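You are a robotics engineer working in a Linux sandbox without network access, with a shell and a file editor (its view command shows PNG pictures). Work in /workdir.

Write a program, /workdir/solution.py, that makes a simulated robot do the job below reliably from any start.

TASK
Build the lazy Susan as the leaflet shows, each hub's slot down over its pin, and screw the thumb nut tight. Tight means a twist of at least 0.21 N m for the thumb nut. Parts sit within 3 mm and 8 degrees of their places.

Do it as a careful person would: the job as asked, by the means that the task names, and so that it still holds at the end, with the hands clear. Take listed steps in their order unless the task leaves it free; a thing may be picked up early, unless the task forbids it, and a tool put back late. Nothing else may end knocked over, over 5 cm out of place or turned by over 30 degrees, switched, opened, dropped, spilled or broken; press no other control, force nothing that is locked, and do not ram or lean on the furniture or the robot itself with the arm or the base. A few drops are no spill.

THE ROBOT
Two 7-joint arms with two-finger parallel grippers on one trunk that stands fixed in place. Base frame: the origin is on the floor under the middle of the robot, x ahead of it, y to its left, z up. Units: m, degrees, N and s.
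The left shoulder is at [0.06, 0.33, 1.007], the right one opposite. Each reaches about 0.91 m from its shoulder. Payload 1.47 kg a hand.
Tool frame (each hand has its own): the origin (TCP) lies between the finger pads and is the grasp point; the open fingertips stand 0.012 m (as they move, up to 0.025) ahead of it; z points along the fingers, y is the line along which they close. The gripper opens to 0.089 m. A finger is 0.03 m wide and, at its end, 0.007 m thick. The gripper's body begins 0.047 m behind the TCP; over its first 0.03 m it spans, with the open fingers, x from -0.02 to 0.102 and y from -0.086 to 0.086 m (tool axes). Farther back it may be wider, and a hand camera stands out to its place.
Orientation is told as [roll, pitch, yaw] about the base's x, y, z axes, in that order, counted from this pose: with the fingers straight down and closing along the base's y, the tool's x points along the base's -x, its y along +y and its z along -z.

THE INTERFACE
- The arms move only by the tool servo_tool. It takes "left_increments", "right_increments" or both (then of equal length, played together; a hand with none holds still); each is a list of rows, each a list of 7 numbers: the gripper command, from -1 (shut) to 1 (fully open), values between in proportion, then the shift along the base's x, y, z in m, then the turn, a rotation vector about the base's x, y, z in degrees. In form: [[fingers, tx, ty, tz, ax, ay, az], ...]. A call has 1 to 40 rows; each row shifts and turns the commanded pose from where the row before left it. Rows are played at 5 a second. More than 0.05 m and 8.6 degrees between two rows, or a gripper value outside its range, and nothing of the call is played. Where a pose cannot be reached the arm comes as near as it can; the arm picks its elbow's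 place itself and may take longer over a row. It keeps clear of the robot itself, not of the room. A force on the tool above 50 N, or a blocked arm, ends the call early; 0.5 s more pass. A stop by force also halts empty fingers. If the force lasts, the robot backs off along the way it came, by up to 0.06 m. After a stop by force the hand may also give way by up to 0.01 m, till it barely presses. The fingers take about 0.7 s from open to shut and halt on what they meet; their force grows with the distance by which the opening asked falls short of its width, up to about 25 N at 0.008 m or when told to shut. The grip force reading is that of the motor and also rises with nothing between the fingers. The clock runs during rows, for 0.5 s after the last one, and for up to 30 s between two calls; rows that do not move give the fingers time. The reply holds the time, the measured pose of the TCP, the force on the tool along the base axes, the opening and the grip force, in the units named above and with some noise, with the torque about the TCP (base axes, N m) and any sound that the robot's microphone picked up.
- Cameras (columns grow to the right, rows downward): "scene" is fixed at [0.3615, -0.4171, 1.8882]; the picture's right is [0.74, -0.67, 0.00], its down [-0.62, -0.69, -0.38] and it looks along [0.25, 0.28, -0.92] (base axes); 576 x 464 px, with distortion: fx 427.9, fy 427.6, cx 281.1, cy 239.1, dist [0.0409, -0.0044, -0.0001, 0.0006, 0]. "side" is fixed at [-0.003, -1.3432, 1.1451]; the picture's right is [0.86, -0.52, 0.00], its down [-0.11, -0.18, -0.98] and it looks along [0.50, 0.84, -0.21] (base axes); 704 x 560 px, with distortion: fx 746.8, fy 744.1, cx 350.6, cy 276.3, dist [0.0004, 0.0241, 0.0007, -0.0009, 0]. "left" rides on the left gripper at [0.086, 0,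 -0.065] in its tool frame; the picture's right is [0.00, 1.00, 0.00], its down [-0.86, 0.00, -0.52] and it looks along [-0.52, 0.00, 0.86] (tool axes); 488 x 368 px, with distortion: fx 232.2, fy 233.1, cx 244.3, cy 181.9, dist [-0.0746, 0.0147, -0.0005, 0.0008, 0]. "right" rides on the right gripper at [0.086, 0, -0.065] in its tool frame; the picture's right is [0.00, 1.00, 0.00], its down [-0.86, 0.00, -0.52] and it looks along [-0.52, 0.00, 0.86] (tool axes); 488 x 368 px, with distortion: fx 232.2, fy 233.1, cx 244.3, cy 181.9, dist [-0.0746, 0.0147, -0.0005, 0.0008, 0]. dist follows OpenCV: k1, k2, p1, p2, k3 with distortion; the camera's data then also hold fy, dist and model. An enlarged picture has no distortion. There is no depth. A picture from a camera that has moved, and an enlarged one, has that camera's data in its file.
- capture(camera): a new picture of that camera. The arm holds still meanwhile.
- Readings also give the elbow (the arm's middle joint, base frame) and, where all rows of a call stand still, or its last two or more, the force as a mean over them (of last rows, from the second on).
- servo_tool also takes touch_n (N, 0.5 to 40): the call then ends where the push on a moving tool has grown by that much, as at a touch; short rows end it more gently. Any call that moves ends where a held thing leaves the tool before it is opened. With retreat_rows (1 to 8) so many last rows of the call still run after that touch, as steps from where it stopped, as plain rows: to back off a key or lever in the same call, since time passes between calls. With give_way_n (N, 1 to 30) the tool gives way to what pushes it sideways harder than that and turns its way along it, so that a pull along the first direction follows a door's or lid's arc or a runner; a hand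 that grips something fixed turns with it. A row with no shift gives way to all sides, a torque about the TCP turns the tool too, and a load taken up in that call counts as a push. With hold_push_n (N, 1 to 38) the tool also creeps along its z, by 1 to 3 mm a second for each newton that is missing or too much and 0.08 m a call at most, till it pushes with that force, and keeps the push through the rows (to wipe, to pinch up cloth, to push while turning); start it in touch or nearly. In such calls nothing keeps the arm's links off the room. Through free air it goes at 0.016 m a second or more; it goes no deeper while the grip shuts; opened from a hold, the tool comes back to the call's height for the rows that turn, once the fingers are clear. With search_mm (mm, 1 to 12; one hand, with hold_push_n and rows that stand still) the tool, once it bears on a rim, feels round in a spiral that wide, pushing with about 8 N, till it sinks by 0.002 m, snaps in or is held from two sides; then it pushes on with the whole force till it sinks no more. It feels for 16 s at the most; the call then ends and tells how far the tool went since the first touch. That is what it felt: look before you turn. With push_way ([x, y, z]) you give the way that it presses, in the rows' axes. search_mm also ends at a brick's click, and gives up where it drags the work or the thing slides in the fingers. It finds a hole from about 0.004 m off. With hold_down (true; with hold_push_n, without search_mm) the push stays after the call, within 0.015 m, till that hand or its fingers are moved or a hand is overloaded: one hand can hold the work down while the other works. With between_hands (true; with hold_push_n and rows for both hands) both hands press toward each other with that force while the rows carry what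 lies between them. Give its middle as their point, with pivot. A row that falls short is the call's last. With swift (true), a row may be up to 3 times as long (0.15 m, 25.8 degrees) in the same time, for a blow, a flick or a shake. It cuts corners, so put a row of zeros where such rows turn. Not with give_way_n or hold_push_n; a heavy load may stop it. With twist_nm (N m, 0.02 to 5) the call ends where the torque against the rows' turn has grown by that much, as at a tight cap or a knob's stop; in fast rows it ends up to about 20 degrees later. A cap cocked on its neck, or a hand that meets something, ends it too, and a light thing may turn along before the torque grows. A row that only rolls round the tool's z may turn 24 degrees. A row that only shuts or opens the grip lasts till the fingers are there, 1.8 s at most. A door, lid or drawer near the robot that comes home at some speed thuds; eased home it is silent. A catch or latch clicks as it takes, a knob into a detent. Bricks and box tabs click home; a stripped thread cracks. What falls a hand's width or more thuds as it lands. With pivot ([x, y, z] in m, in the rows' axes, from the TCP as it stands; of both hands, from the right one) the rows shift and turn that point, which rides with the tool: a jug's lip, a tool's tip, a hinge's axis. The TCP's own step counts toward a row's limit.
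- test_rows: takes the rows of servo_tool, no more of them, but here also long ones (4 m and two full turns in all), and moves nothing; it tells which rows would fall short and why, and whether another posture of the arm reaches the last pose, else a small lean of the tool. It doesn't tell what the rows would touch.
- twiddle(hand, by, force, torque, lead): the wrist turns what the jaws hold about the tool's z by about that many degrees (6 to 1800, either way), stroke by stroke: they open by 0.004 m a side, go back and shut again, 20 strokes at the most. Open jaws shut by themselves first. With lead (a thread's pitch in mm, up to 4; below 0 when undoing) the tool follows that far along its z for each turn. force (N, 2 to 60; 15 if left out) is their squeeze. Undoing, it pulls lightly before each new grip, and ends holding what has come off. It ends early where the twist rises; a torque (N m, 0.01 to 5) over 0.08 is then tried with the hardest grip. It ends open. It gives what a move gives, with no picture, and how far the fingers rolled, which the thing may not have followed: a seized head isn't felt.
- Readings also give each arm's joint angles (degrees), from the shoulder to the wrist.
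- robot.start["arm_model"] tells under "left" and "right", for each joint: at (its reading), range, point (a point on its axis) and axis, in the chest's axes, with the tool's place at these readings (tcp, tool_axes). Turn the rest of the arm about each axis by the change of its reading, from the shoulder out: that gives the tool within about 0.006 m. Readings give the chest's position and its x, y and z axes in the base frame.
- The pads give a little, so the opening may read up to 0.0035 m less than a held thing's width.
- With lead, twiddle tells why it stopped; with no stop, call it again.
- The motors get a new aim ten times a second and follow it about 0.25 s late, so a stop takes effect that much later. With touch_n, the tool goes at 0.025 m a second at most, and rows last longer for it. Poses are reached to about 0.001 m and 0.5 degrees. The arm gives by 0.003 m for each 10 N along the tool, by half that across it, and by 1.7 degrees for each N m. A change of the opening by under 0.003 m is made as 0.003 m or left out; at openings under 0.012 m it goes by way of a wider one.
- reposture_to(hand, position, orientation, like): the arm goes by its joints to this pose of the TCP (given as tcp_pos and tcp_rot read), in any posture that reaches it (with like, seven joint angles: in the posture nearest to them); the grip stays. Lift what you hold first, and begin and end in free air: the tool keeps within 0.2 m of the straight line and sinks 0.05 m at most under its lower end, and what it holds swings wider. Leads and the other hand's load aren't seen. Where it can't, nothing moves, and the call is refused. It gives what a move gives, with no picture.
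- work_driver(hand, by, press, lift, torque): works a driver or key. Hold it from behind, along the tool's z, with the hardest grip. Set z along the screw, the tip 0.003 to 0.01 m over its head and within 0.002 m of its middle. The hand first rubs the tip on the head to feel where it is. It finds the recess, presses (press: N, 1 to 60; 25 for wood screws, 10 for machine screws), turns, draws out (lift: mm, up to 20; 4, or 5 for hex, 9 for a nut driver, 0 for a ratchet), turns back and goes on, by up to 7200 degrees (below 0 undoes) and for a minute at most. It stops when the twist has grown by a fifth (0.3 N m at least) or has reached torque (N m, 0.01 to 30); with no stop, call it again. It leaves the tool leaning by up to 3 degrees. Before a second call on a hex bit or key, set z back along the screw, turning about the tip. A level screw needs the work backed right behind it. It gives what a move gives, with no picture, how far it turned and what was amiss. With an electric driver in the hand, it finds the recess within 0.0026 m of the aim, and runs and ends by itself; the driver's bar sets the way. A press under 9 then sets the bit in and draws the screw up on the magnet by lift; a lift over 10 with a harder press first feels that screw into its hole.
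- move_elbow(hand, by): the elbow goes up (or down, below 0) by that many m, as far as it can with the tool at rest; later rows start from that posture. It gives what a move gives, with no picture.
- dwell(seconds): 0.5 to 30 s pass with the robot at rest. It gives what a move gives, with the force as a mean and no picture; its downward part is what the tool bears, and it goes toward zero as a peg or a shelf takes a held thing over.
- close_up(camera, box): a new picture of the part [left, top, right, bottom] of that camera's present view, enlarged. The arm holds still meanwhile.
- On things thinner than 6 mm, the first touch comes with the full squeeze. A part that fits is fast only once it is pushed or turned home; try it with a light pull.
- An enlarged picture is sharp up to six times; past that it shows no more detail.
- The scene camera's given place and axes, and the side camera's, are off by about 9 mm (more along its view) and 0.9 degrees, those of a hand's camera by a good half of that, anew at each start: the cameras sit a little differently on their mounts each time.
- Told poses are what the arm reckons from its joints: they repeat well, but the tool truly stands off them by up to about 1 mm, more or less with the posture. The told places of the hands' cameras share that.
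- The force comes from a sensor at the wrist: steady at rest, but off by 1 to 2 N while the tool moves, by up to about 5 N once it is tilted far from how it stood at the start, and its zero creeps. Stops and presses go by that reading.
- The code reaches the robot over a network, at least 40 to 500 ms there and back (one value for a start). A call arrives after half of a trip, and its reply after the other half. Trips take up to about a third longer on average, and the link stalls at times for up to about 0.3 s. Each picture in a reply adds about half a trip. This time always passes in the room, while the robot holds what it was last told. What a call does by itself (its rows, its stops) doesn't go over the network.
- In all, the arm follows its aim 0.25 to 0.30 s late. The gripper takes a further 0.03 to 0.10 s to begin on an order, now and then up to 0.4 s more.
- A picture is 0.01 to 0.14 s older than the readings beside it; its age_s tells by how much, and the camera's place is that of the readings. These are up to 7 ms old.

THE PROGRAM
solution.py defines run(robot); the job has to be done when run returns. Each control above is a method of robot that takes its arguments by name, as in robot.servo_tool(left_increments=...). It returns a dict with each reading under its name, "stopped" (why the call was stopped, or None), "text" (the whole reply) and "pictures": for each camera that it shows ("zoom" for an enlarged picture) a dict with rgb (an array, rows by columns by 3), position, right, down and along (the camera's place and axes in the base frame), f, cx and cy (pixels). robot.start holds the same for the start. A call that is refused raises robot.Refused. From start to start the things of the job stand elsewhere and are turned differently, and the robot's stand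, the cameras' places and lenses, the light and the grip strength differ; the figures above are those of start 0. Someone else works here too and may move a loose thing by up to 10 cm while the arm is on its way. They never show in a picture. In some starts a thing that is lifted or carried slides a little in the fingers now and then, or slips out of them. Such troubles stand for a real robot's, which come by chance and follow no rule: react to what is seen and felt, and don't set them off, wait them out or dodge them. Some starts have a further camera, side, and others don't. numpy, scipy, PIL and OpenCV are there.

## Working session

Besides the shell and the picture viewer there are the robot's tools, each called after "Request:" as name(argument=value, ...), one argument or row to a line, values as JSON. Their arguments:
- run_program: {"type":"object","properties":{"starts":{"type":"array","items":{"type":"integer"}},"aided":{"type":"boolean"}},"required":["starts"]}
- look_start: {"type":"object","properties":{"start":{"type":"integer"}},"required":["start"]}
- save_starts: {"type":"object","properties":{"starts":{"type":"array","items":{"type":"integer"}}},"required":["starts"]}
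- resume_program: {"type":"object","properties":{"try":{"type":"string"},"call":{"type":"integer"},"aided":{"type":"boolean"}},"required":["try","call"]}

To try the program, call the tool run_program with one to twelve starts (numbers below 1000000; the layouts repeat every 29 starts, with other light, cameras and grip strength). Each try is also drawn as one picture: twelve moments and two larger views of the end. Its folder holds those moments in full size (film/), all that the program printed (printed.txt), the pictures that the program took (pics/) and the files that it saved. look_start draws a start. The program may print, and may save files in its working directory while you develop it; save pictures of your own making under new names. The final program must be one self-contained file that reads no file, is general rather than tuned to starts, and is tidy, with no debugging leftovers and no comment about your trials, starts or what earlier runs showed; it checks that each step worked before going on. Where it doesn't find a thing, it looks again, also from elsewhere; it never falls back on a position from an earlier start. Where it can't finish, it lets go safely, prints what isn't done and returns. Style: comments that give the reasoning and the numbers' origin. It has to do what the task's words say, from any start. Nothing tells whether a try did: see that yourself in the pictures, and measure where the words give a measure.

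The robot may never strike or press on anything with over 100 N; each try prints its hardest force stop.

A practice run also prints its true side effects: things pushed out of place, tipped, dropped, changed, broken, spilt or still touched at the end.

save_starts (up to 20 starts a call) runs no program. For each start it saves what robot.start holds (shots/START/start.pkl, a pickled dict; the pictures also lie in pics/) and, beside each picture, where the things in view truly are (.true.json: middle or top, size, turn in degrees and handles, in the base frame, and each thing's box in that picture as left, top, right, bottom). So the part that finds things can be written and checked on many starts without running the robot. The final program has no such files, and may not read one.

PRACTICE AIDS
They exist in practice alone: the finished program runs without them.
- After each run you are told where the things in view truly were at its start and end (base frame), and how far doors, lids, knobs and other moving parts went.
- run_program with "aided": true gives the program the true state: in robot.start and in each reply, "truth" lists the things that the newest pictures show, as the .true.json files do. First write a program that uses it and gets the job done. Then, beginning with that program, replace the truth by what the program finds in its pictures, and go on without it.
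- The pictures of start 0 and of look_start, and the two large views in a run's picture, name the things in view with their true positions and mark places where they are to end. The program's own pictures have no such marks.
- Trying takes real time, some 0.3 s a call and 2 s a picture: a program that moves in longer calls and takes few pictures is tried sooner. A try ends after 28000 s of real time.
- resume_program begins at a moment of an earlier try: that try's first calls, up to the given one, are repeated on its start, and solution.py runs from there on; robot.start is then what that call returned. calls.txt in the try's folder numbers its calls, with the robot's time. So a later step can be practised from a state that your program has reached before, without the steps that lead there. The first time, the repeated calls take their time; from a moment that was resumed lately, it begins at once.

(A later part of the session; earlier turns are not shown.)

```bash
cd /workdir && cat src/40_hand.py src/45_bench.py
```

```text
# ---------------------------------------------------------------- arms and hands

class Unfinished(Exception):
    """The job cannot go on; the text tells why."""


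class Mishap(Exception):
    """A step went wrong in a way that a new attempt may mend."""


class Slipped(Mishap):
    def __init__(self, kind, place):
        super().__init__(f"the {kind} slipped out of the fingers")
        self.place = place


class Arm:
    """An arm's kinematics, to tell which poses it reaches and in which posture."""

    def __init__(self, start, side):
        model, chest = start["arm_model"][side], np.array(start["chest position"])
        self.readings, self.limits = np.array(model["at"]), np.array(model["range"])
        self.points, self.directions = np.array(model["point"]) + chest, np.array(model["axis"])
        self.tcp, self.axes = np.array(model["tcp"]) + chest, np.array(model["tool_axes"]).T
        self.shoulder = self.points[0]

    def solve(self, tcp, axes, seed):
        """Joint angles near seed that reach a pose (damped Newton steps), or None."""
        joints = np.array(seed, float)
        for _ in range(60):
            turn, shift, points, directions = np.eye(3), np.zeros(3), [], []
            for point, direction, change in zip(self.points, self.directions, joints - self.readings):
                points.append(turn @ point + shift)
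                directions.append(turn @ direction)
                own = about(direction, change)
                turn, shift = turn @ own, shift + turn @ (point - own @ point)
            here = turn @ self.tcp + shift
            error = np.r_[tcp - here, 0.3 * np.radians(turn_of(axes @ (turn @ self.axes).T))]
            if np.linalg.norm(error) < 3e-4:
                return joints
            slopes = np.r_[np.cross(directions, here - points).T, 0.3 * np.transpose(directions)]
            step = np.degrees(slopes.T @ np.linalg.solve(slopes @ slopes.T + 1e-4 * np.eye(6), error))
            joints = np.clip(joints + step * min(1, 20 / np.abs(step).max()), *(self.limits + [2, -2]).T)
        return None

    def follow(self, joints, poses):
        """The joint angles after rows through poses: the arm, too, takes the least steps of its joints."""
        for pose in poses:
            if joints is not None:
                joints = self.solve(*pose, joints)
        return joints


def line(start, end, point=ORIGIN, step=0.04, turn=8.0):
    """Poses (tcp, axes), one a row, that lead a point of the tool straight from one pose to another."""
    (a, a_axes), (b, b_axes) = start, end
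    whole = turn_of(b_axes @ a_axes.T)
    a, b = a + a_axes @ point, b + b_axes @ point
    n = int(max(np.linalg.norm(b - a) / step, np.linalg.norm(whole) / turn)) + 1
    turned = [rotation(np.radians(whole) * (i + 1) / n) @ a_axes for i in range(n)]
    return [(a + (b - a) * (i + 1) / n - axes @ point, axes) for i, axes in enumerate(turned)]


# What a hand holds: its place and axes in the tool frame, and the opening that it was taken with.
Load = namedtuple("Load", "kind place axes width")

# The robot's [roll, pitch, yaw] count from these tool axes.
FINGERS_DOWN = np.diag([-1.0, 1.0, -1.0])

# Elbow up and the wrist bent forward: from here the arm reaches both the table and the pole's top.
ELBOW_UP = (0, 25, 0, 140, 0, -50, 0)


class Hand:
    """One hand. Each move is reckoned from the pose last read, so a stop leaves no error behind."""

    def __init__(self, robot, side):
        self.robot, self.side, self.sign = robot, side, 1 if side == "left" else -1
        self.arm = Arm(robot.start, side)
        self.home = np.array([0.55, 0.38 * self.sign - 0.06, 0.89])
        self.home_axes = tool(self.facing(self.home))
        self.mount = np.zeros(7)
        self.order = FULL_OPENING
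        self.load = None
        self.read(robot.start)

    def read(self, reply):
        self.tcp, self.force, self.moment, self.joints = (
            np.array(reply[f"{self.side}_{name}"]) for name in ("tcp_pos", "ft_force", "moment", "joint angles"))
        self.axes = Rotation.from_euler("xyz", reply[f"{self.side}_tcp_rot"], degrees=True).as_matrix() @ FINGERS_DOWN
        self.opening, self.stopped = reply[f"{self.side}_opening"], reply.get("stopped")
        if self.load and self.opening < self.load.width - 0.004:
            load, self.load = self.load, None
            raise Slipped(load.kind, self.at(load.place))

    @property
    def pose(self):
        return self.tcp, self.axes

    @property
    def astray(self):
        """Far from ELBOW_UP. Rows that pass near a straight wrist swing the elbow out, and may flip the wrist."""
        return abs(self.joints[2]) > 40 or abs(self.joints[4]) > 90 or self.joints[5] > 20

    def at(self, point):
        """Where a point of the tool frame is."""
        return self.tcp + self.axes @ point

    def facing(self, place):
        """The azimuth from the shoulder to a place: the way of pointing that suits the arm best."""
        return azimuth(place - self.arm.shoulder)

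    def reaches(self, tcp, axes, seed=ELBOW_UP):
        """With the elbow bent by 50 degrees, there are some 2 cm to spare."""
        joints = self.arm.solve(tcp, axes, seed)
        return joints is not None and joints[3] > 50

    def play(self, poses, settle=2, **options):
        """Pass through poses, then stand for some rows: the arm runs 0.3 s late and pictures need it at rest."""
        fingers = min(2 * self.order / FULL_OPENING - 1, 1)
        rows = [[fingers, *(b - a), *turn_of(b_axes @ a_axes.T)] for (a, a_axes), (b, b_axes) in zip([self.pose] + poses, poses)]
        rows += [[fingers, 0, 0, 0, 0, 0, 0]] * settle
        for first in range(0, len(rows), 40):
            self.read(self.robot.servo_tool(**{self.side + "_increments": np.array(rows[first:first + 40]).tolist()}, **options))
            if self.stopped:
                break

    def is_at(self, tcp, axes):
        return np.linalg.norm(self.tcp - tcp) < 0.004 and np.linalg.norm(turn_of(axes @ self.axes.T)) < 2

    def go(self, place, axes=None, point=ORIGIN, step=0.04):
        """Bring a point of the tool straight to a place, through free air."""
        axes = self.axes if axes is None else axes
        goal = place - axes @ point, axes
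        for _ in range(3):
            self.play(line(self.pose, goal, point, step))
            if not self.stopped and np.linalg.norm(self.tcp - goal[0]) > 0.002:
                self.play([], 2)    # near a straight wrist the arm runs later still
            if self.stopped:
                raise Mishap(f"the {self.side} arm was stopped: {self.stopped}")
            if self.is_at(*goal):
                return
            self.lift_elbow()
        raise Mishap(f"the {self.side} arm does not reach {np.round(goal[0], 2)}")

    def shift(self, by, step=0.04):
        self.go(self.tcp + by, step=step)

    def aim(self, place, axes=None, point=ORIGIN):
        """Like go, but as exactly as the motors' 1 mm steps allow."""
        axes = self.axes if axes is None else axes
        for _ in range(3):
            self.go(place, axes, point, 0.01)
            if np.abs(self.at(point) - place).max() < 0.0006:
                break

    def feel(self, place, force, point=ORIGIN, step=0.003):
        """Bring a point towards a place till the tool is pushed back by force; tell how far it fell short."""
        way = unit(place - self.at(point))
        self.play(line(self.pose, (place - self.axes @ point, self.axes), step=step), touch_n=force)
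        return (place - self.at(point)) @ way

    def lift_elbow(self):
        self.read(self.robot.move_elbow(hand=self.side, by=0.3))

    def reposture(self, tcp, axes, seed):
        joints = self.arm.solve(tcp, axes, seed)
        if joints is None:
            raise Mishap(f"the {self.side} arm does not reach {np.round(tcp, 2)}")
        angles = Rotation.from_matrix(axes @ FINGERS_DOWN).as_euler("xyz", degrees=True)
        try:
            self.read(self.robot.reposture_to(hand=self.side, position=tcp.tolist(), orientation=angles.tolist(), like=joints.tolist()))
        except self.robot.Refused as refusal:
            raise Mishap(refusal) from refusal

    def set_fingers(self, opening):
        self.order = opening
        self.play([], 3)

    def grasp(self, kind, place, axes, width):
        """Shut on a thing with this place, axes and width. The pads centre it, and give by up to 3.5 mm."""
        self.set_fingers(0)
        if not width - 0.0036 < self.opening < width + 0.002:
            self.set_fingers(width + 0.016)
            raise Mishap(f"the fingers did not shut on the {kind}")
        self.load = Load(kind, self.axes.T @ (place - self.tcp) * [1, 0, 1], self.axes.T @ axes, self.opening)

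    def release(self, room=0.016):
        width, self.load = self.load.width, None
        self.set_fingers(width + room)

    def held(self):
        """Place and axes of what the hand holds."""
        return self.at(self.load.place), self.axes @ self.load.axes

    def saw_held(self, place, axes):
        self.load = self.load._replace(place=self.axes.T @ (place - self.tcp), axes=self.axes.T @ axes)

    def picture(self, place, half):
        if place is None:
            return self.robot.capture(camera=self.side)["pictures"][self.side]
        camera = self.robot.start["pictures"][self.side]
        size = np.array(camera["rgb"].shape[1::-1])
        q = CAMERA_AXES @ (self.axes.T @ (place - self.tcp) - CAMERA_AT - self.mount[:3])
        reach = size * min(half * camera["f"] / q[2] / size[1], 0.45)
        middle = np.clip(camera["f"] * q[:2] / q[2] + [camera["cx"], camera["cy"]], reach, size - reach)
        return self.robot.close_up(camera=self.side, box=np.r_[middle - reach, middle + reach].tolist())["pictures"]["zoom"]

    def look(self, place=None, half=None):
        """The camera's whole picture, or an enlarged one that shows half (m) above and below a place.
        A picture is older than the camera's place that comes with it, so the arm must have been at rest."""
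        for creep in (0.0015, 0.0004, 0.0004, 0.0004):
            before, view = self.tcp, View(self.picture(place, half), self.opening, self.mount)
            self.tcp, self.axes = view.tcp, view.tool_axes
            if np.linalg.norm(self.tcp - before) < creep:
                break
        return view


# ---------------------------------------------------------------- what lies where, and ways round it

# A box with half sizes (x, y) about its centre, turned by yaw and padded by radius, between two heights.
# A round one may be hollow within a smaller radius.
Block = namedtuple("Block", "centre yaw half radius low high hollow", defaults=[-1])

SMALL_PARTS = ("pin", *COLOUR)
TABLE_TOP = Block(ORIGIN, 0, (2, 2), 0, 0, TABLE)
LEAFLET = Block(np.array([1.15, 0.25, 0]), 0, (0.2, 0.3), 0, 0, 1.02)


def drum(centre, radius, low, high):
    return Block(centre, 0, (0, 0), radius, low, high)


def block_of(thing):
    """The room that a loose thing takes up, with the rest that a pin or the pole lies on."""
    if thing.kind == "pin":
        return Block(thing.place, thing.yaw, (PIN_HALF, 0.015), 0, TABLE, thing.place[2] + 0.004)
    if thing.kind == "pole":
        return Block(thing.place, thing.yaw, (0.125, 0), 0.016, TABLE, thing.place[2] + POLE_R)
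    radius = TRAY_R if thing.kind == "shelf" else ROUND[thing.kind].radius
    return drum(thing.place, radius, TABLE, thing.place[2] + ROUND[thing.kind].height)


def corners_of(block):
    """Points round a block's top and bottom."""
    rim = arc(1, 0, 24)[0]
    rim = (block.radius * rim + np.sign(rim) * [*block.half, 0]) @ yawed(block.yaw).T
    return np.vstack([rim + at_height(block.centre, z) for z in (block.low, block.high)])


def hand_shape(opening, load=None):
    """Points of the gripper and of a large load, in the tool frame and some 25 mm apart at most."""
    tip, w = fingertip(opening), opening / 2
    back = [(0, 0), (0.0074, 0), (0.0074, -0.01), (0.0125, -0.0185), (0.016, -0.038), (0.03, -0.052), (0.045, -0.066)]
    points = [[[x, side * (w + y), tip + z] for x in (-PAD_HALF, 0, PAD_HALF) for side in (1, -1) for y, z in back]]
    for box in BODY_BOXES:
        steps = [np.linspace(low, high, int((high - low) / 0.03) + 2) for low, high in box]
        points.append(np.stack(np.meshgrid(*steps), -1).reshape(-1, 3))
    if load and load.kind == "shelf":
        tray = join(arc(TRAY_R, TRAY_HEIGHT, 36), *[arc(r, 0, round(280 * r)) for r in np.linspace(0.025, TRAY_R, 5)])
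        points.append(placed(tray, load.place, load.axes)[0])
    elif load and load.kind == "pole":
        points.append(placed(segment(-TANG_LENGTH * UP, (POLE_LENGTH + STUD_LENGTH) * UP, 20), load.place, load.axes)[0])
    return np.vstack(points)


def beside(block, points):
    """How far points lie outside a block on the map."""
    out = np.abs((points - block.centre) @ yawed(block.yaw))[..., :2] - block.half
    from_box = np.linalg.norm(np.maximum(out, 0), axis=-1) + np.minimum(out.max(-1), 0)
    return np.maximum(from_box - block.radius, block.hollow - from_box)


def clearance(shape, poses, blocks):
    """For each pose, how far a shape stays from the nearest block."""
    points = np.array([tcp + shape @ axes.T for tcp, axes in poses])
    z = points[..., 2]
    return np.min([np.max([beside(b, points), b.low - z, z - b.high], 0).min(1) for b in blocks], 0)


class Bench:
    """The map of the table. Things may be moved unseen, so it only tells where to look first."""

    def __init__(self):
        self.things = []                # loose parts
        self.rests, self.stack = [], []  # blocks: empty rests, and what has been built
        self.socket, self.yaw = None, 0.0
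        self.top = None                 # the middle of the pole's top face

    def base_blocks(self):
        if self.socket is None:
            return []
        board = Block(self.socket, self.yaw, (BASE_HALF, BASE_HALF), 0.003, TABLE, BASE_TOP)
        return [board, drum(self.socket, SOCKET_R, TABLE, SOCKET_TOP), *[b._replace(centre=self.socket) for b in self.stack]]

    def blocks(self):
        return [LEAFLET, *self.base_blocks(), *self.rests, *map(block_of, self.things)]

    def blocks_round(self, thing):
        """What the fingers have to keep clear of in taking a thing. Of a tray that it lies in, only
        the rim and the boss count, and nothing else that it lies on."""
        blocks = []
        for b in [LEAFLET, *self.base_blocks(), *self.rests, *[block_of(t) for t in self.things if t is not thing]]:
            if beside(b, thing.place) > 0.005 or b.low > thing.place[2] + 0.002:
                blocks.append(b)
            elif b.radius == TRAY_R:
                blocks += [b._replace(hollow=TRAY_R - 0.006), b._replace(radius=ROUND["shelf"].radius)]
        return blocks

    def floors(self):
        """The board and the trays, on which a part may come down, as blocks that end at their floors."""
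        return self.base_blocks()[:1] + [b._replace(high=b.low + TRAY_FLOOR) for b in self.blocks() if b.radius == TRAY_R]

    def floor_under(self, place):
        return max([TABLE] + [f.high for f in self.floors() if beside(f, place) < 0 and f.high < place[2] + 0.002])

    @property
    def has_shelf(self):
        return any(block.radius == TRAY_R for block in self.stack)

    def over_pole(self, place):
        return self.top is not None and apart(place, self.top) < 0.02

    def free_place(self, hand, farthest, beyond=0.0):
        """A place on the table before a hand's shoulder, up to x = farthest, with room for a small part
        and the fingers, and as much room again a little way beyond it."""
        places = np.mgrid[0.56:farthest:0.02, -0.16:0.17:0.02, 0:1].reshape(3, -1).T + [0, hand.arm.shoulder[1], TABLE]
        room = np.min([beside(block, places + [x, 0, 0]) for block in self.blocks() for x in (0, beyond)], 0)
        return places[np.argmax(np.minimum(room, 0.06) - 0.05 * np.linalg.norm(places - hand.home, axis=1))]

    def enter(self, found):
        """Add sightings, each in place of the worse and older ones at its place."""
        kept = []
        for thing in sorted(found, key=lambda t: -t.score) + self.things:
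            large = thing.kind in ("shelf", "pole")
            if all(apart(thing.place, t.place) > (0.15 if large and t.kind == thing.kind else 0.03) for t in kept):
                kept.append(thing)
        self.things = kept

    def prune(self, wanted):
        """A sighting is false or stale once there are as many newer and better ones as such parts are loose."""
        self.things = [t for i, t in enumerate(self.things)
                       if sum(s.kind == t.kind and s.score >= t.score for s in self.things[:i]) < wanted.count(t.kind)]

    def see_base(self, view):
        """From afar it is found only to 5 mm, so what is known stays unless it has clearly moved."""
        found = spot(view, "base")
        if found and (self.socket is None or apart(found[0].place, self.socket) > 0.008):
            self.socket, self.yaw = found[0].place, found[0].yaw
            if self.top is not None:
                self.top = at_height(self.socket, self.top[2])
        return bool(found)

    def update(self, view, kinds, sought=None):
        """Enter the things of these kinds that a picture shows on the table, and return them. The base and
        the shelves are masked first, since their edges and bosses resemble the smaller parts; on them,
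        only the sought kind is looked for."""
        raised = [t for floor in self.floors() if sought in SMALL_PARTS for t in spot(view, sought, floor.high)
                  if beside(floor, t.place) < 0.01 and apart(t.place, floor.centre) > 0.03]
        for block in self.base_blocks():
            view.hide(corners_of(block))
        shelves = spot(view, "shelf") if "shelf" in kinds else []
        self.enter(shelves)
        for shelf in self.all("shelf"):
            view.hide(corners_of(block_of(shelf)))
        others = raised + [t for kind in kinds - {"shelf"} for t in spot(view, kind)]
        self.enter(others)
        return [t for t in self.things if any(t is s for s in shelves + others)]

    def all(self, kind):
        return [t for t in self.things if t.kind == kind]

    def forget(self, thing):
        self.things = [t for t in self.things if t is not thing]

    def route(self, hand, goal):
        """Poses that lead a hand to a goal pose 2 cm clear of everything: straight, or by up to two corners."""
        shape, blocks = hand_shape(max(hand.opening, hand.order), hand.load), self.blocks() + [TABLE_TOP]
        ends = [hand.pose, goal]

        def room(poses):
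            # Near the shoulder and high up, the upper arm stands upright and the elbow may swing anywhere.
            out = np.array([tcp for tcp, _ in poses]) - hand.arm.shoulder
            return np.minimum(clearance(shape, poses, blocks), np.hypot(out[:, 0], out[:, 1]) - 0.8 * out[:, 2] - 0.555)

        def slack(a, b):
            poses = line(a, b, step=0.015)
            # Near either end no more room is asked for than there is.
            asked = [min(0.02, *[there - 0.002 + 0.2 * np.linalg.norm(tcp - end[0]) for end, there in zip(ends, at_ends)])
                     for tcp, _ in poses]
            return (room(poses) - asked).min()

        def corners(tcp, axes):
            highest = max(hand.tcp[2], goal[0][2]) + 0.015
            """Behind and over an end, and round the pole. The hand swings along with the arm, which spares the wrist."""
            places = [at_height(tcp - back * heading(azimuth(axes[:, 2])), z) for back in (0, 0.06, 0.12)
                      for z in (tcp[2], tcp[2] + 0.03, tcp[2] + 0.07, highest)]
            if self.socket is not None:
                places += [at_height(self.socket + r * heading(hand.sign * a), z) for r in (0.2, 0.3)
                           for a in (75, 100, 135, 170) for z in (0.88, highest)]
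            return [(place, yawed(hand.facing(place) - hand.facing(tcp)) @ axes) for place in places]

        def length(pair):
            places = np.array([hand.tcp, pair[0][1][0], pair[1][1][0], goal[0]])
            legs = np.linalg.norm(np.diff(places, axis=0), axis=1)
            return legs.sum() + 0.03 * (legs > 0.001).sum()

        at_ends = room(ends)
        firsts = [(slack(hand.pose, corner), corner) for corner in corners(*hand.pose)]
        lasts = [(slack(corner, goal), corner) for corner in corners(*goal)]
        best, way = -0.008, None
        for (first, a), (last, b) in sorted(product(firsts, lasts), key=length):
            if min(first, last) > best and (worst := min(first, last, slack(a, b))) > best:
                best, way = worst, [a, b, goal]
                if best >= 0:
                    break
        if way is None:
            raise Mishap(f"no free way for the {hand.side} hand")
        return way
```

```bash
cd /workdir && sed -n 1,420p src/50_job.py
```

```text
# ---------------------------------------------------------------- the job

# The tool's axes in the pole's frame, and where the pole's axis passes between the pads.
POLE_GRIP, POLE_IN_TOOL = tool(68, 90), np.array([0, 0, 0.018])
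MIDDLE = np.array([0.75, -0.06, TABLE])   # of the room that the work takes up
TIGHT = 0.21        # N m, from the task
WRIST_LEVEL = 18    # with the right hand's fingers down, its last joint reads 0 at this azimuth of the camera


class Job:
    def __init__(self, robot):
        self.left, self.right = self.hands = Hand(robot, "left"), Hand(robot, "right")
        self.bench = Bench()
        self.wanted = ["pole", "plate", "nut"] + ["pin", "hub", "ring", "shelf", "collar"] * 2
        # A step that went wrong goes on from what these tell.
        self.attempts = 0
        self.worker = self.right    # the hand that fetched the step's part
        self.taken = None           # that part, and the pose that it was taken in
        self.awkward = None         # where the usual grip failed
        self.lost_at = MIDDLE       # where a part last slipped
        self.on_pole = False        # whether the part has left the fingers on the pole
        self.pin_depth = None       # how deep the pin that is being fitted sticks in its hole
        self.pin_yaw = 0.0          # the way that the newest pin lies in its hole
        self.nut_turns = 0.0

    # ------------------------------------------------------------ moving about and looking

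    def other(self, hand):
        return self.left if hand is self.right else self.right

    def hand_for(self, place):
        """The hand on that side of the table, with the other one out of its way."""
        hand = self.left if place[1] > MIDDLE[1] + 0.04 else self.right
        self.park(self.other(hand))
        if hand.astray:
            self.park(hand)
        return hand

    def travel(self, hand, place, axes, point=ORIGIN):
        for corner in self.bench.route(hand, (place - axes @ point, axes)):
            if not hand.is_at(*corner):
                hand.go(*corner)

    def park(self, hand):
        """Out of the other hand's way, before its own shoulder, where there is room to right the arm."""
        if hand.sign * (hand.tcp[1] - hand.home[1]) < -0.02 or hand.tcp[2] < hand.home[2] - 0.02 or hand.astray:
            self.travel(hand, hand.home, hand.home_axes)
        if hand.astray:
            hand.reposture(*hand.pose, ELBOW_UP)

    def overlook(self, hand, place, turn=0, heights=(0.095, 0.15, 0.24)):
        """Bring a camera over a place, from as near to a side and as low as there is room for."""
        floor = at_height(place, self.bench.floor_under(place))
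        sides = hand.facing(place) + np.array(sorted(range(-40, 41, 20), key=lambda side: abs(side - turn)))
        poses = [(floor + up * UP - 0.085 * heading(side), tool(side)) for up in heights for side in sides]
        room = clearance(hand_shape(hand.order), poses, self.bench.blocks())
        for i in np.argsort(-np.minimum(room, 0.015), kind="stable"):
            if room[i] > 0.005 and hand.reaches(*poses[i]):
                return self.travel(hand, *poses[i])
        raise Mishap(f"no room to look at {np.round(place, 2)}")

    @property
    def side(self):
        """Each attempt looks from another side."""
        return (0, -20, 20, -40, 40)[self.attempts % 5]

    def scan(self, hand, sought=None):
        seen = self.bench.update(hand.look(), set(self.wanted), sought)
        self.bench.prune(self.wanted)
        return seen

    def survey(self):
        """Two pictures of each half of the table, with the fingers shut so that they hide little."""
        for hand, outer, inner in ((self.left, 0.38, 0.14), (self.right, -0.50, -0.26)):
            hand.reposture(np.array([0.52, outer, 0.89]), tool(0, 56), ELBOW_UP)
            hand.set_fingers(0)
            self.scan(hand)
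            hand.go(np.array([0.52, inner, 0.89]), tool(-10 * hand.sign, 56))
            view = hand.look()
            self.bench.see_base(view)
            self.bench.update(view, set(self.wanted))
        self.bench.prune(self.wanted)

    def search(self, kind, found):
        """Look at one part of the table and of the trays after another, from where a thing was lost
        outward, till found() is true."""
        places = [np.array([x, y, TABLE]) for x in (0.6, 0.8) for y in (-0.52, -0.3, -0.1, 0.12, 0.36)]
        places += [at_height(f.centre + 0.07 * heading(a), f.high) for f in self.bench.floors() if f.low > TABLE for a in (120, -120)]
        for place in [self.lost_at] + sorted(places, key=lambda p: apart(p, self.lost_at)):
            if found():
                return
            hand = self.hand_for(place)
            hand.order = 0
            with suppress(Mishap):
                self.overlook(hand, place, self.side, (0.15, 0.2, 0.26))
                self.scan(hand, kind)

    def find_base(self):
        """The base is loose, so after a mishap it may be elsewhere, with the pole if that stands in it."""
        for hand in self.hands:
            self.park(self.other(hand))
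            hand.order = 0
            self.travel(hand, np.array([0.52, MIDDLE[1] + 0.2 * hand.sign, 0.89]), tool(self.side / 2 - 20 * hand.sign, 56))
            if self.bench.see_base(hand.look()):
                return
        if self.bench.socket is None:
            raise Mishap("the base is not to be seen")

    def overreach(self, socket):
        """How far a place of the base lies outside the zone in which both arms can do their work at the pole."""
        return max(apart(socket, self.left.arm.shoulder) - 0.866, apart(socket, self.right.arm.shoulder) - 0.79, abs(socket[1] + 0.1) - 0.06)

    def draw_base_near(self):
        """Slide a base that has been pushed out of that zone back by its socket, no farther than needed."""
        bench, start = self.bench, self.bench.socket
        board = np.mgrid[-1:1:12j, -1:1:12j, 0:1].reshape(3, -1).T * BASE_HALF + (BASE_TOP - SOCKET_TOP - 0.005) * UP
        blocks = [*bench.rests, *map(block_of, bench.things)]

        def cost(goal):
            room = clearance(board, [(place, yawed(bench.yaw)) for place in np.linspace(start, goal, 5)[1:]], blocks).min()
            return apart(start, goal) - 10 * min(room, 0.008)

        goal = min((p for p in start + np.mgrid[-0.15:0.16:0.01, -0.15:0.16:0.01, 0:1].reshape(3, -1).T if self.overreach(p) < -0.01), key=cost)
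        hand = self.left if start[1] > 0 else self.right
        self.park(self.other(hand))
        # The pads take the socket's upper 15 mm, with their middles at its widest.
        point = low_corner(2 * SOCKET_R) + tool(0).T @ [-0.008, 0, 0.015]
        hand.order = 2 * SOCKET_R + 0.03
        self.travel(hand, start + 0.02 * UP - 0.05 * heading(hand.facing(start)), tool(hand.facing(start)), point)
        socket, bench.yaw, share = locate_base(hand.look(), start, bench.yaw)
        if share < 0.6 or hand.feel(socket, 4, point, 0.005) > 0.003:
            hand.shift(0.03 * UP)
            raise Mishap("the base is not where it was seen")
        hand.grasp("base", socket, np.eye(3), 2 * SOCKET_R)
        short = hand.feel(goal, 15, point, 0.005)
        hand.release(0.03)
        bench.socket = at_height(hand.at(point), SOCKET_TOP)
        self.leave(hand)
        bench.socket, bench.yaw, _ = locate_base(hand.look(), bench.socket, bench.yaw)
        self.park(hand)
        if short > 0.01:
            raise Mishap("the base does not slide")

    def calibrate(self, hand):
        """Three pictures of the socket from different sides tell how the hand's camera truly sits."""
        if self.attempts or self.bench.socket is None:
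            self.find_base()
        self.park(self.other(hand))
        views = []
        for turn, offset, opening in ((0, (-0.07, 0, 0.04), 0.05), (-14, (-0.06, 0.04, 0.11), FULL_OPENING), (12, (-0.1, -0.04, 0.05), 0.02)):
            towards = hand.facing(self.bench.socket) + turn
            hand.order = opening
            self.travel(hand, self.bench.socket + yawed(towards) @ np.multiply(offset, [1, hand.sign, 1]), tool(towards))
            views.append(hand.look())
        mount, socket, yaw, share = calibrate_on_base(views, self.bench.socket, self.bench.yaw)
        if share < 0.7:
            raise Mishap("the base is not where it was seen")
        hand.mount, self.bench.socket, self.bench.yaw = mount, socket, yaw

    # ------------------------------------------------------------ fetching

    def choose(self, kind):
        """A thing that has come down on another one goes first, else the one nearest to the pole, since
        the shelves will overhang it. Returns the hand for it, too."""
        bench, count = self.bench, self.wanted.count(kind)
        self.search(kind, lambda: len(bench.all(kind)) >= count)
        likeliest = sorted(bench.all(kind), key=lambda t: -t.score)[:count]
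        if not likeliest:
            raise Mishap(f"no {kind} is to be seen")
        thing = min(likeliest, key=lambda t: (-bench.floor_under(t.place), apart(t.place, bench.socket)))
        # A pin is taken along its length, so what counts is the side where the wrist will be.
        wrist = thing.place - 0.25 * heading(wrap(thing.yaw, 180)) * (kind == "pin" and abs(wrap(thing.yaw, 180)) < 50)
        self.worker = self.hand_for(self.right.home if kind == "pole" else wrist)
        return self.worker, thing

    def confirm(self, hand, thing):
        """Look at a thing from a hand's width away, which also brings the map of its surroundings up to date."""
        hand.order = {"pole": 0, "pin": 0.02}.get(thing.kind, 0.06)
        self.overlook(hand, thing.place, self.side)
        self.bench.forget(thing)
        for seen in self.scan(hand, thing.kind):
            if seen.kind == thing.kind and apart(seen.place, thing.place) < (0.08 if thing.kind == "pole" else 0.04):
                return seen
        raise Mishap(f"the {thing.kind} is not where it was seen")

    def roomiest(self, thing, opening, place, options):
        """Of grips (tool axes, the tool's point that goes to place, cost in degrees), the one that best
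        keeps clear of other things, and the room that it has."""
        shape, blocks = hand_shape(opening), self.bench.blocks_round(thing)
        room = np.min([clearance(shape, [(place + up * UP - axes @ point, axes) for axes, point, _ in options], blocks)
                       for up in (0, 0.015)], 0)
        # Up to 8 mm of room, each mm is worth 10 degrees of a less handy grip.
        best = np.argmax(1e4 * np.minimum(room, 0.008) - [cost for _, _, cost in options])
        return options[best][0], options[best][1], room[best]

    def take(self, hand, thing, place, axes, width, lift):
        hand.grasp(thing.kind, place, axes, width)
        self.bench.forget(thing)
        self.taken, self.awkward = (thing, hand.pose), None
        hand.shift(lift * UP, step=0.012)

    def is_awkward(self, thing):
        return self.awkward is not None and apart(self.awkward, thing.place) < 0.015

    def fetch_round(self, hand, thing):
        """Take a round part by its sides with the pads' low corners, which leaves its bore open to view."""
        kind, part = thing.kind, ROUND[thing.kind]
        thing = self.confirm(hand, thing)
        view = hand.look(thing.place + part.height * UP, 0.04)
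        foot, _ = locate_lying(view, kind, thing.place)
        axes, towards = np.eye(3), hand.facing(foot)
        turns = [(turn, abs(turn)) for turn in range(-40, 41, 5)]
        upside_down = kind == "hub" and shows_notch_on_top(view, foot)
        if kind == "hub" and not upside_down and not self.is_awkward(thing):
            slot, score = locate_notch(view, foot)
            if score < 0.15:
                raise Mishap("the hub's slot is not to be seen")
            axes = yawed(slot)
            # The turn from the slot to the tool is kept at the pole, where the slot must lie along the pin.
            at_pole = hand.facing(self.bench.socket)
            turns = [(wrap(slot + at_pole + there - self.pin_yaw - towards, 180), there) for there in range(-21, 22, 3)]
            turns = [(here, max(abs(here), 2 * abs(there))) for here, there in turns]
        # The part's middle lies 1.5 mm behind the corner, so that the pads take it at its widest.
        point = low_corner(2 * part.radius) - tool(0).T @ [0.0015, 0, part.grip]
        hand.order = 2 * part.radius + 0.016
        grip, _, room = self.roomiest(thing, hand.order, foot, [(tool(towards + turn), point, cost) for turn, cost in turns])
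        if kind != "shelf" and (room < 0 or self.is_awkward(thing) or not hand.reaches(foot - grip @ point, grip)):
            self.lay_in_the_open(hand, thing, foot, axes)
            raise Mishap(f"the {kind} lay awkwardly")
        self.awkward = foot
        self.travel(hand, foot + (part.height + 0.018) * UP, grip, point)
        foot, share = locate_lying(hand.look(foot + part.height * UP, 0.04), kind, foot)
        if share < 0.6:
            raise Mishap(f"the {kind} is not where it was seen")
        hand.go(foot + (part.height + 0.005) * UP, grip, point)
        if hand.feel(foot, 3, point, 0.004) > 0.003:
            hand.shift(0.04 * UP)
            raise Mishap(f"the fingers met something beside the {kind}")
        self.take(hand, thing, foot, axes, 2 * part.radius, 0.045)
        if upside_down:
            self.turn_over(hand, thing)
            raise Mishap("the hub lay upside down")

    def turn_over(self, hand, thing):
        """Two quarter turns about the line between the pads. Between them the part stands on its rim,
        and the fingers stay round it so that it cannot roll away. With the fingers tipped back, the
        arm reaches only 0.55 m and the camera hangs low, 0.11 m beyond them."""
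        part, goal = ROUND[thing.kind], self.bench.free_place(hand, 0.59, 0.11)
        before, after = tool(hand.facing(goal)), tool(hand.facing(goal), -30)
        middle = hand.load.place + part.height / 2 * hand.load.axes[:, 2]
        self.travel(hand, goal + 0.05 * UP, before, middle)
        hand.go(goal + 0.05 * UP, after, middle)
        hand.feel(goal + (part.radius - 0.005) * UP, 3, middle)
        hand.release(0.008)
        # Taken here, both the part on its rim and the part laid flat leave the pads clear of the table.
        place, middle = hand.at(middle), np.array([0.004, 0, fingertip(2 * part.radius) - 0.005])
        hand.go(place + 0.001 * UP, before, middle, 0.01)
        hand.grasp(thing.kind, place, np.eye(3), 2 * part.radius)
        hand.shift(0.02 * UP)
        hand.go(goal + 0.05 * UP, after, middle)
        hand.feel(goal, 3, middle)
        hand.release()
        self.bench.enter([thing._replace(place=goal)])
        hand.shift(0.05 * UP)
        hand.go(goal + 0.1 * UP, before)

    def lay_in_the_open(self, hand, thing, place, axes):
        """Take a small part from above, and lay it where and how the usual grip can take it.
        axes have x along a pin or a hub's slot."""
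        is_pin = thing.kind == "pin"
        towards, low = hand.facing(place), place + (-0.004 if is_pin else 0.002) * UP

        def seed(grip):
            return towards, 30, 0, 100, 0, 30, wrap(towards - azimuth(grip[:, 0]))

        # A pin that lies along a wall is taken by its ends.
        ways = [(2 * PIN_R, (0, 180)), (2 * PIN_HALF, (90, 270))] if is_pin else [(2 * ROUND[thing.kind].radius, range(0, 360, 15))]
        for width, turns in ways:
            options = []
            for pitch, turn in product((0, 30, 45), turns):
                grip, corner = axes @ tool(turn, pitch), low_corner(width)
                if abs(seed(grip)[6]) < 130 and hand.reaches(place + 0.04 * UP - grip @ corner, grip, seed(grip)):
                    options += [(grip, corner * [x, 1, 1], pitch + abs(seed(grip)[6]) / 4 + 20 * abs(x))
                                for x in ([1] if pitch else [0, 0.7, -0.7])]
            if options:
                grip, point, room = self.roomiest(thing, width + 0.013, low, options)
                if room > -0.001:
                    break
        else:
            raise Mishap(f"the fingers cannot get at the {thing.kind}")
        hand.order = width + 0.013
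        self.travel(hand, hand.home, hand.axes)
        hand.reposture(hand.home + 0.02 * UP, grip, seed(grip))
        self.travel(hand, low + 0.035 * UP, grip, point)
        hand.feel(low, 3, point)
        self.take(hand, thing, place, axes, width, 0.04)
        goal = self.bench.free_place(hand, 0.71) + PIN_R * is_pin * UP
        skew = wrap(azimuth(grip[:, 0]) - azimuth(axes[:, 0]))
        level = yawed(hand.facing(goal) + wrap(skew, 180) - skew)
        self.travel(hand, goal + 0.02 * UP, level @ hand.load.axes.T, hand.load.place)
        hand.feel(goal - 0.015 * UP, 3, hand.load.place)
        hand.release(0.012)
        self.bench.enter([thing._replace(place=goal, yaw=azimuth(level[:, 0]))])
        hand.shift(0.1 * UP)
        self.travel(hand, hand.home, hand.axes)
        hand.reposture(hand.home, hand.home_axes, ELBOW_UP)

    def put_back(self, hand):
        """Set what the hand holds down where it came from."""
        thing, (tcp, axes) = self.taken
        self.travel(hand, tcp + 0.03 * UP, axes)
        hand.feel(tcp - 0.005 * UP, 3)
        hand.release(0.012)
        hand.shift(0.045 * UP)
        self.bench.enter([thing])

    # ------------------------------------------------------------ the pole

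    def fetch_pole(self):
        """Take the pole by its middle from above, with the camera towards its stud."""
        hand, thing = self.choose("pole")
        thing = self.confirm(hand, thing)
        # Tang and stud look much alike from above, so both ways round are fitted in full.
        view = hand.look(thing.place, 0.125)
        middle, yaw, scores = max((locate_lying_pole(view, thing.place, thing.yaw + end, 0.012) for end in (0, 180)),
                                  key=lambda fit: fit[2][1:].sum())
        if scores.min() < 0.3:
            raise Mishap("the pole's ends are not to be told")
        axes = lying_axes(np.radians(yaw)) @ POLE_GRIP
        hand.order = 0.034
        hand.shift(0.08 * UP)
        hand.reposture(middle + 0.15 * UP, axes, (20, 30, 0, 100, 0, 50, wrap(WRIST_LEVEL - yaw)))
        hand.go(middle - 0.05 * axes[:, 2], axes, POLE_IN_TOOL)
        middle, yaw, scores = locate_lying_pole(hand.look(), middle, yaw, 0.005)
        if scores[:2].min() < 0.3:
            raise Mishap("the pole is not where it was seen")
        lying = lying_axes(np.radians(yaw))
        axes = lying @ POLE_GRIP
        hand.go(middle - 0.03 * axes[:, 2], axes, POLE_IN_TOOL)
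        if hand.feel(middle, 4, POLE_IN_TOOL, 0.005) > 0.003:
            hand.shift(-0.05 * axes[:, 2])
            raise Mishap("the fingers met something beside the pole")
        self.take(hand, thing, middle - POLE_LENGTH / 2 * lying[:, 2], lying, 2 * POLE_R, 0.03)
        self.bench.rests.append(Block(middle, yaw, (0.09, 0.016), 0, TABLE, POLE_ON_REST + 0.002))
        return hand, yaw

    def stand_pole(self):
        """The right hand holds the pole over the socket, and the left one looks at both from two sides."""
        if self.attempts:
            self.find_base()
        if self.overreach(self.bench.socket) > 0:
            self.draw_base_near()
        (hand, yaw), bench = self.fetch_pole(), self.bench
        # The stud is first swung to the left while the pole lies level, the way that the wrist has room for.
        hand.shift(0.17 * UP)
        for turn in [(80 - WRIST_LEVEL - wrap(yaw - WRIST_LEVEL)) / 2] * 2:
            hand.go(hand.tcp, yawed(turn) @ hand.axes)
        grip = yawed(bench.yaw) @ POLE_GRIP
        hand.go(bench.socket + [-0.06, 0, 0.2], grip, POLE_IN_TOOL)
        for height in (0.09, 0.015):
            hand.go(bench.socket + (TANG_LENGTH + height) * UP, grip, hand.load.place)
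        stations = [((-0.118, 0.02, 0.018), -28), ((-0.038, 0.125, 0.028), -42)]
        self.left.order = FULL_OPENING
        for _ in range(4):
            views = []
            for offset, towards in stations:
                self.travel(self.left, bench.socket + offset, tool(towards, 64))
                views.append(self.left.look(bench.socket + 0.025 * UP, 0.042))
            stations.reverse()
            shoulder, axes, socket, yaw, share = locate_tang(views, *hand.held(), bench.socket, bench.yaw)
            if share < 0.5:
                raise Mishap("the tang and the socket are not to be seen")
            # The left camera tells how they lie to each other; the hands' own reckonings differ by up to 2 mm.
            hand.saw_held(shoulder, axes)
            bench.socket, bench.yaw = socket, yaw
            tip = hand.load.place - TANG_LENGTH * hand.load.axes[:, 2]
            hand.aim(socket + 0.003 * UP, yawed(yaw) @ hand.load.axes.T, tip)
            if hand.feel(socket - (TANG_LENGTH + 0.003) * UP, 5, tip, 0.002) < 0.006:
                break
            hand.go(socket + 0.008 * UP, None, tip)
        else:
            raise Mishap("the tang does not enter the socket")
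        hand.release(0.03)
        hand.shift(-0.05 * hand.axes[:, 2])
        bench.top = socket + POLE_LENGTH * UP
        bench.stack.append(drum(ORIGIN, 0.012, TABLE, bench.top[2] + STUD_LENGTH))
        self.wanted.remove("pole")
        hand.shift(np.array([-0.05, -0.1, 0.03]))
        hand.reposture(np.array([0.58, socket[1] - 0.2, 0.9]), tool(8), ELBOW_UP)

    # ------------------------------------------------------------ pins

    def fetch_pin(self, hand, thing):
        """Take a pin just behind its middle, which on its rest is between the two cradles."""
        thing = self.confirm(hand, thing)
        views = [hand.look(thing.place, 0.04)]
        self.overlook(hand, thing.place, wrap(azimuth(hand.axes[:, 2]) - hand.facing(thing.place) + 40, 80))
        views.append(hand.look(thing.place, 0.04))
        middle, axes, share = locate_lying_pin(views, thing.place, hand.facing(thing.place) + wrap(thing.yaw - hand.facing(thing.place), 180))
        if share < 0.5:
            raise Mishap("the pin is not where it was seen")
        # In these axes x runs along the pin and z up.
        along = axes @ pin_axes(0, 0).T
        on_floor = middle[2] - self.bench.floor_under(middle) < 0.008
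        point = low_corner(2 * PIN_R) + tool(0).T @ [0.003, 0, 0.0045]
        options = [(along @ about(heading(0), roll) @ tool(0), point, 3 * abs(roll)) for roll in ([0] if on_floor else range(-18, 19, 6))]
        hand.order = 0.017
        grip, _, room = self.roomiest(thing, hand.order, middle, options)
        if room < 0 or self.is_awkward(thing) or not hand.reaches(middle - grip @ point, grip):
            self.lay_in_the_open(hand, thing, middle, along)
            raise Mishap("the pin lay awkwardly")
        self.awkward = middle
        above = unit(np.cross(grip[:, 1], axes[:, 2]))
        self.travel(hand, middle + 0.02 * above, grip, point)
        middle, seen, share = relocate_pin(hand.look(middle, 0.035), middle, axes)
        if share < 0.5:
            raise Mishap("the pin is not where it was seen")
        hand.aim(middle + 0.012 * above, seen @ axes.T @ grip, point)
```

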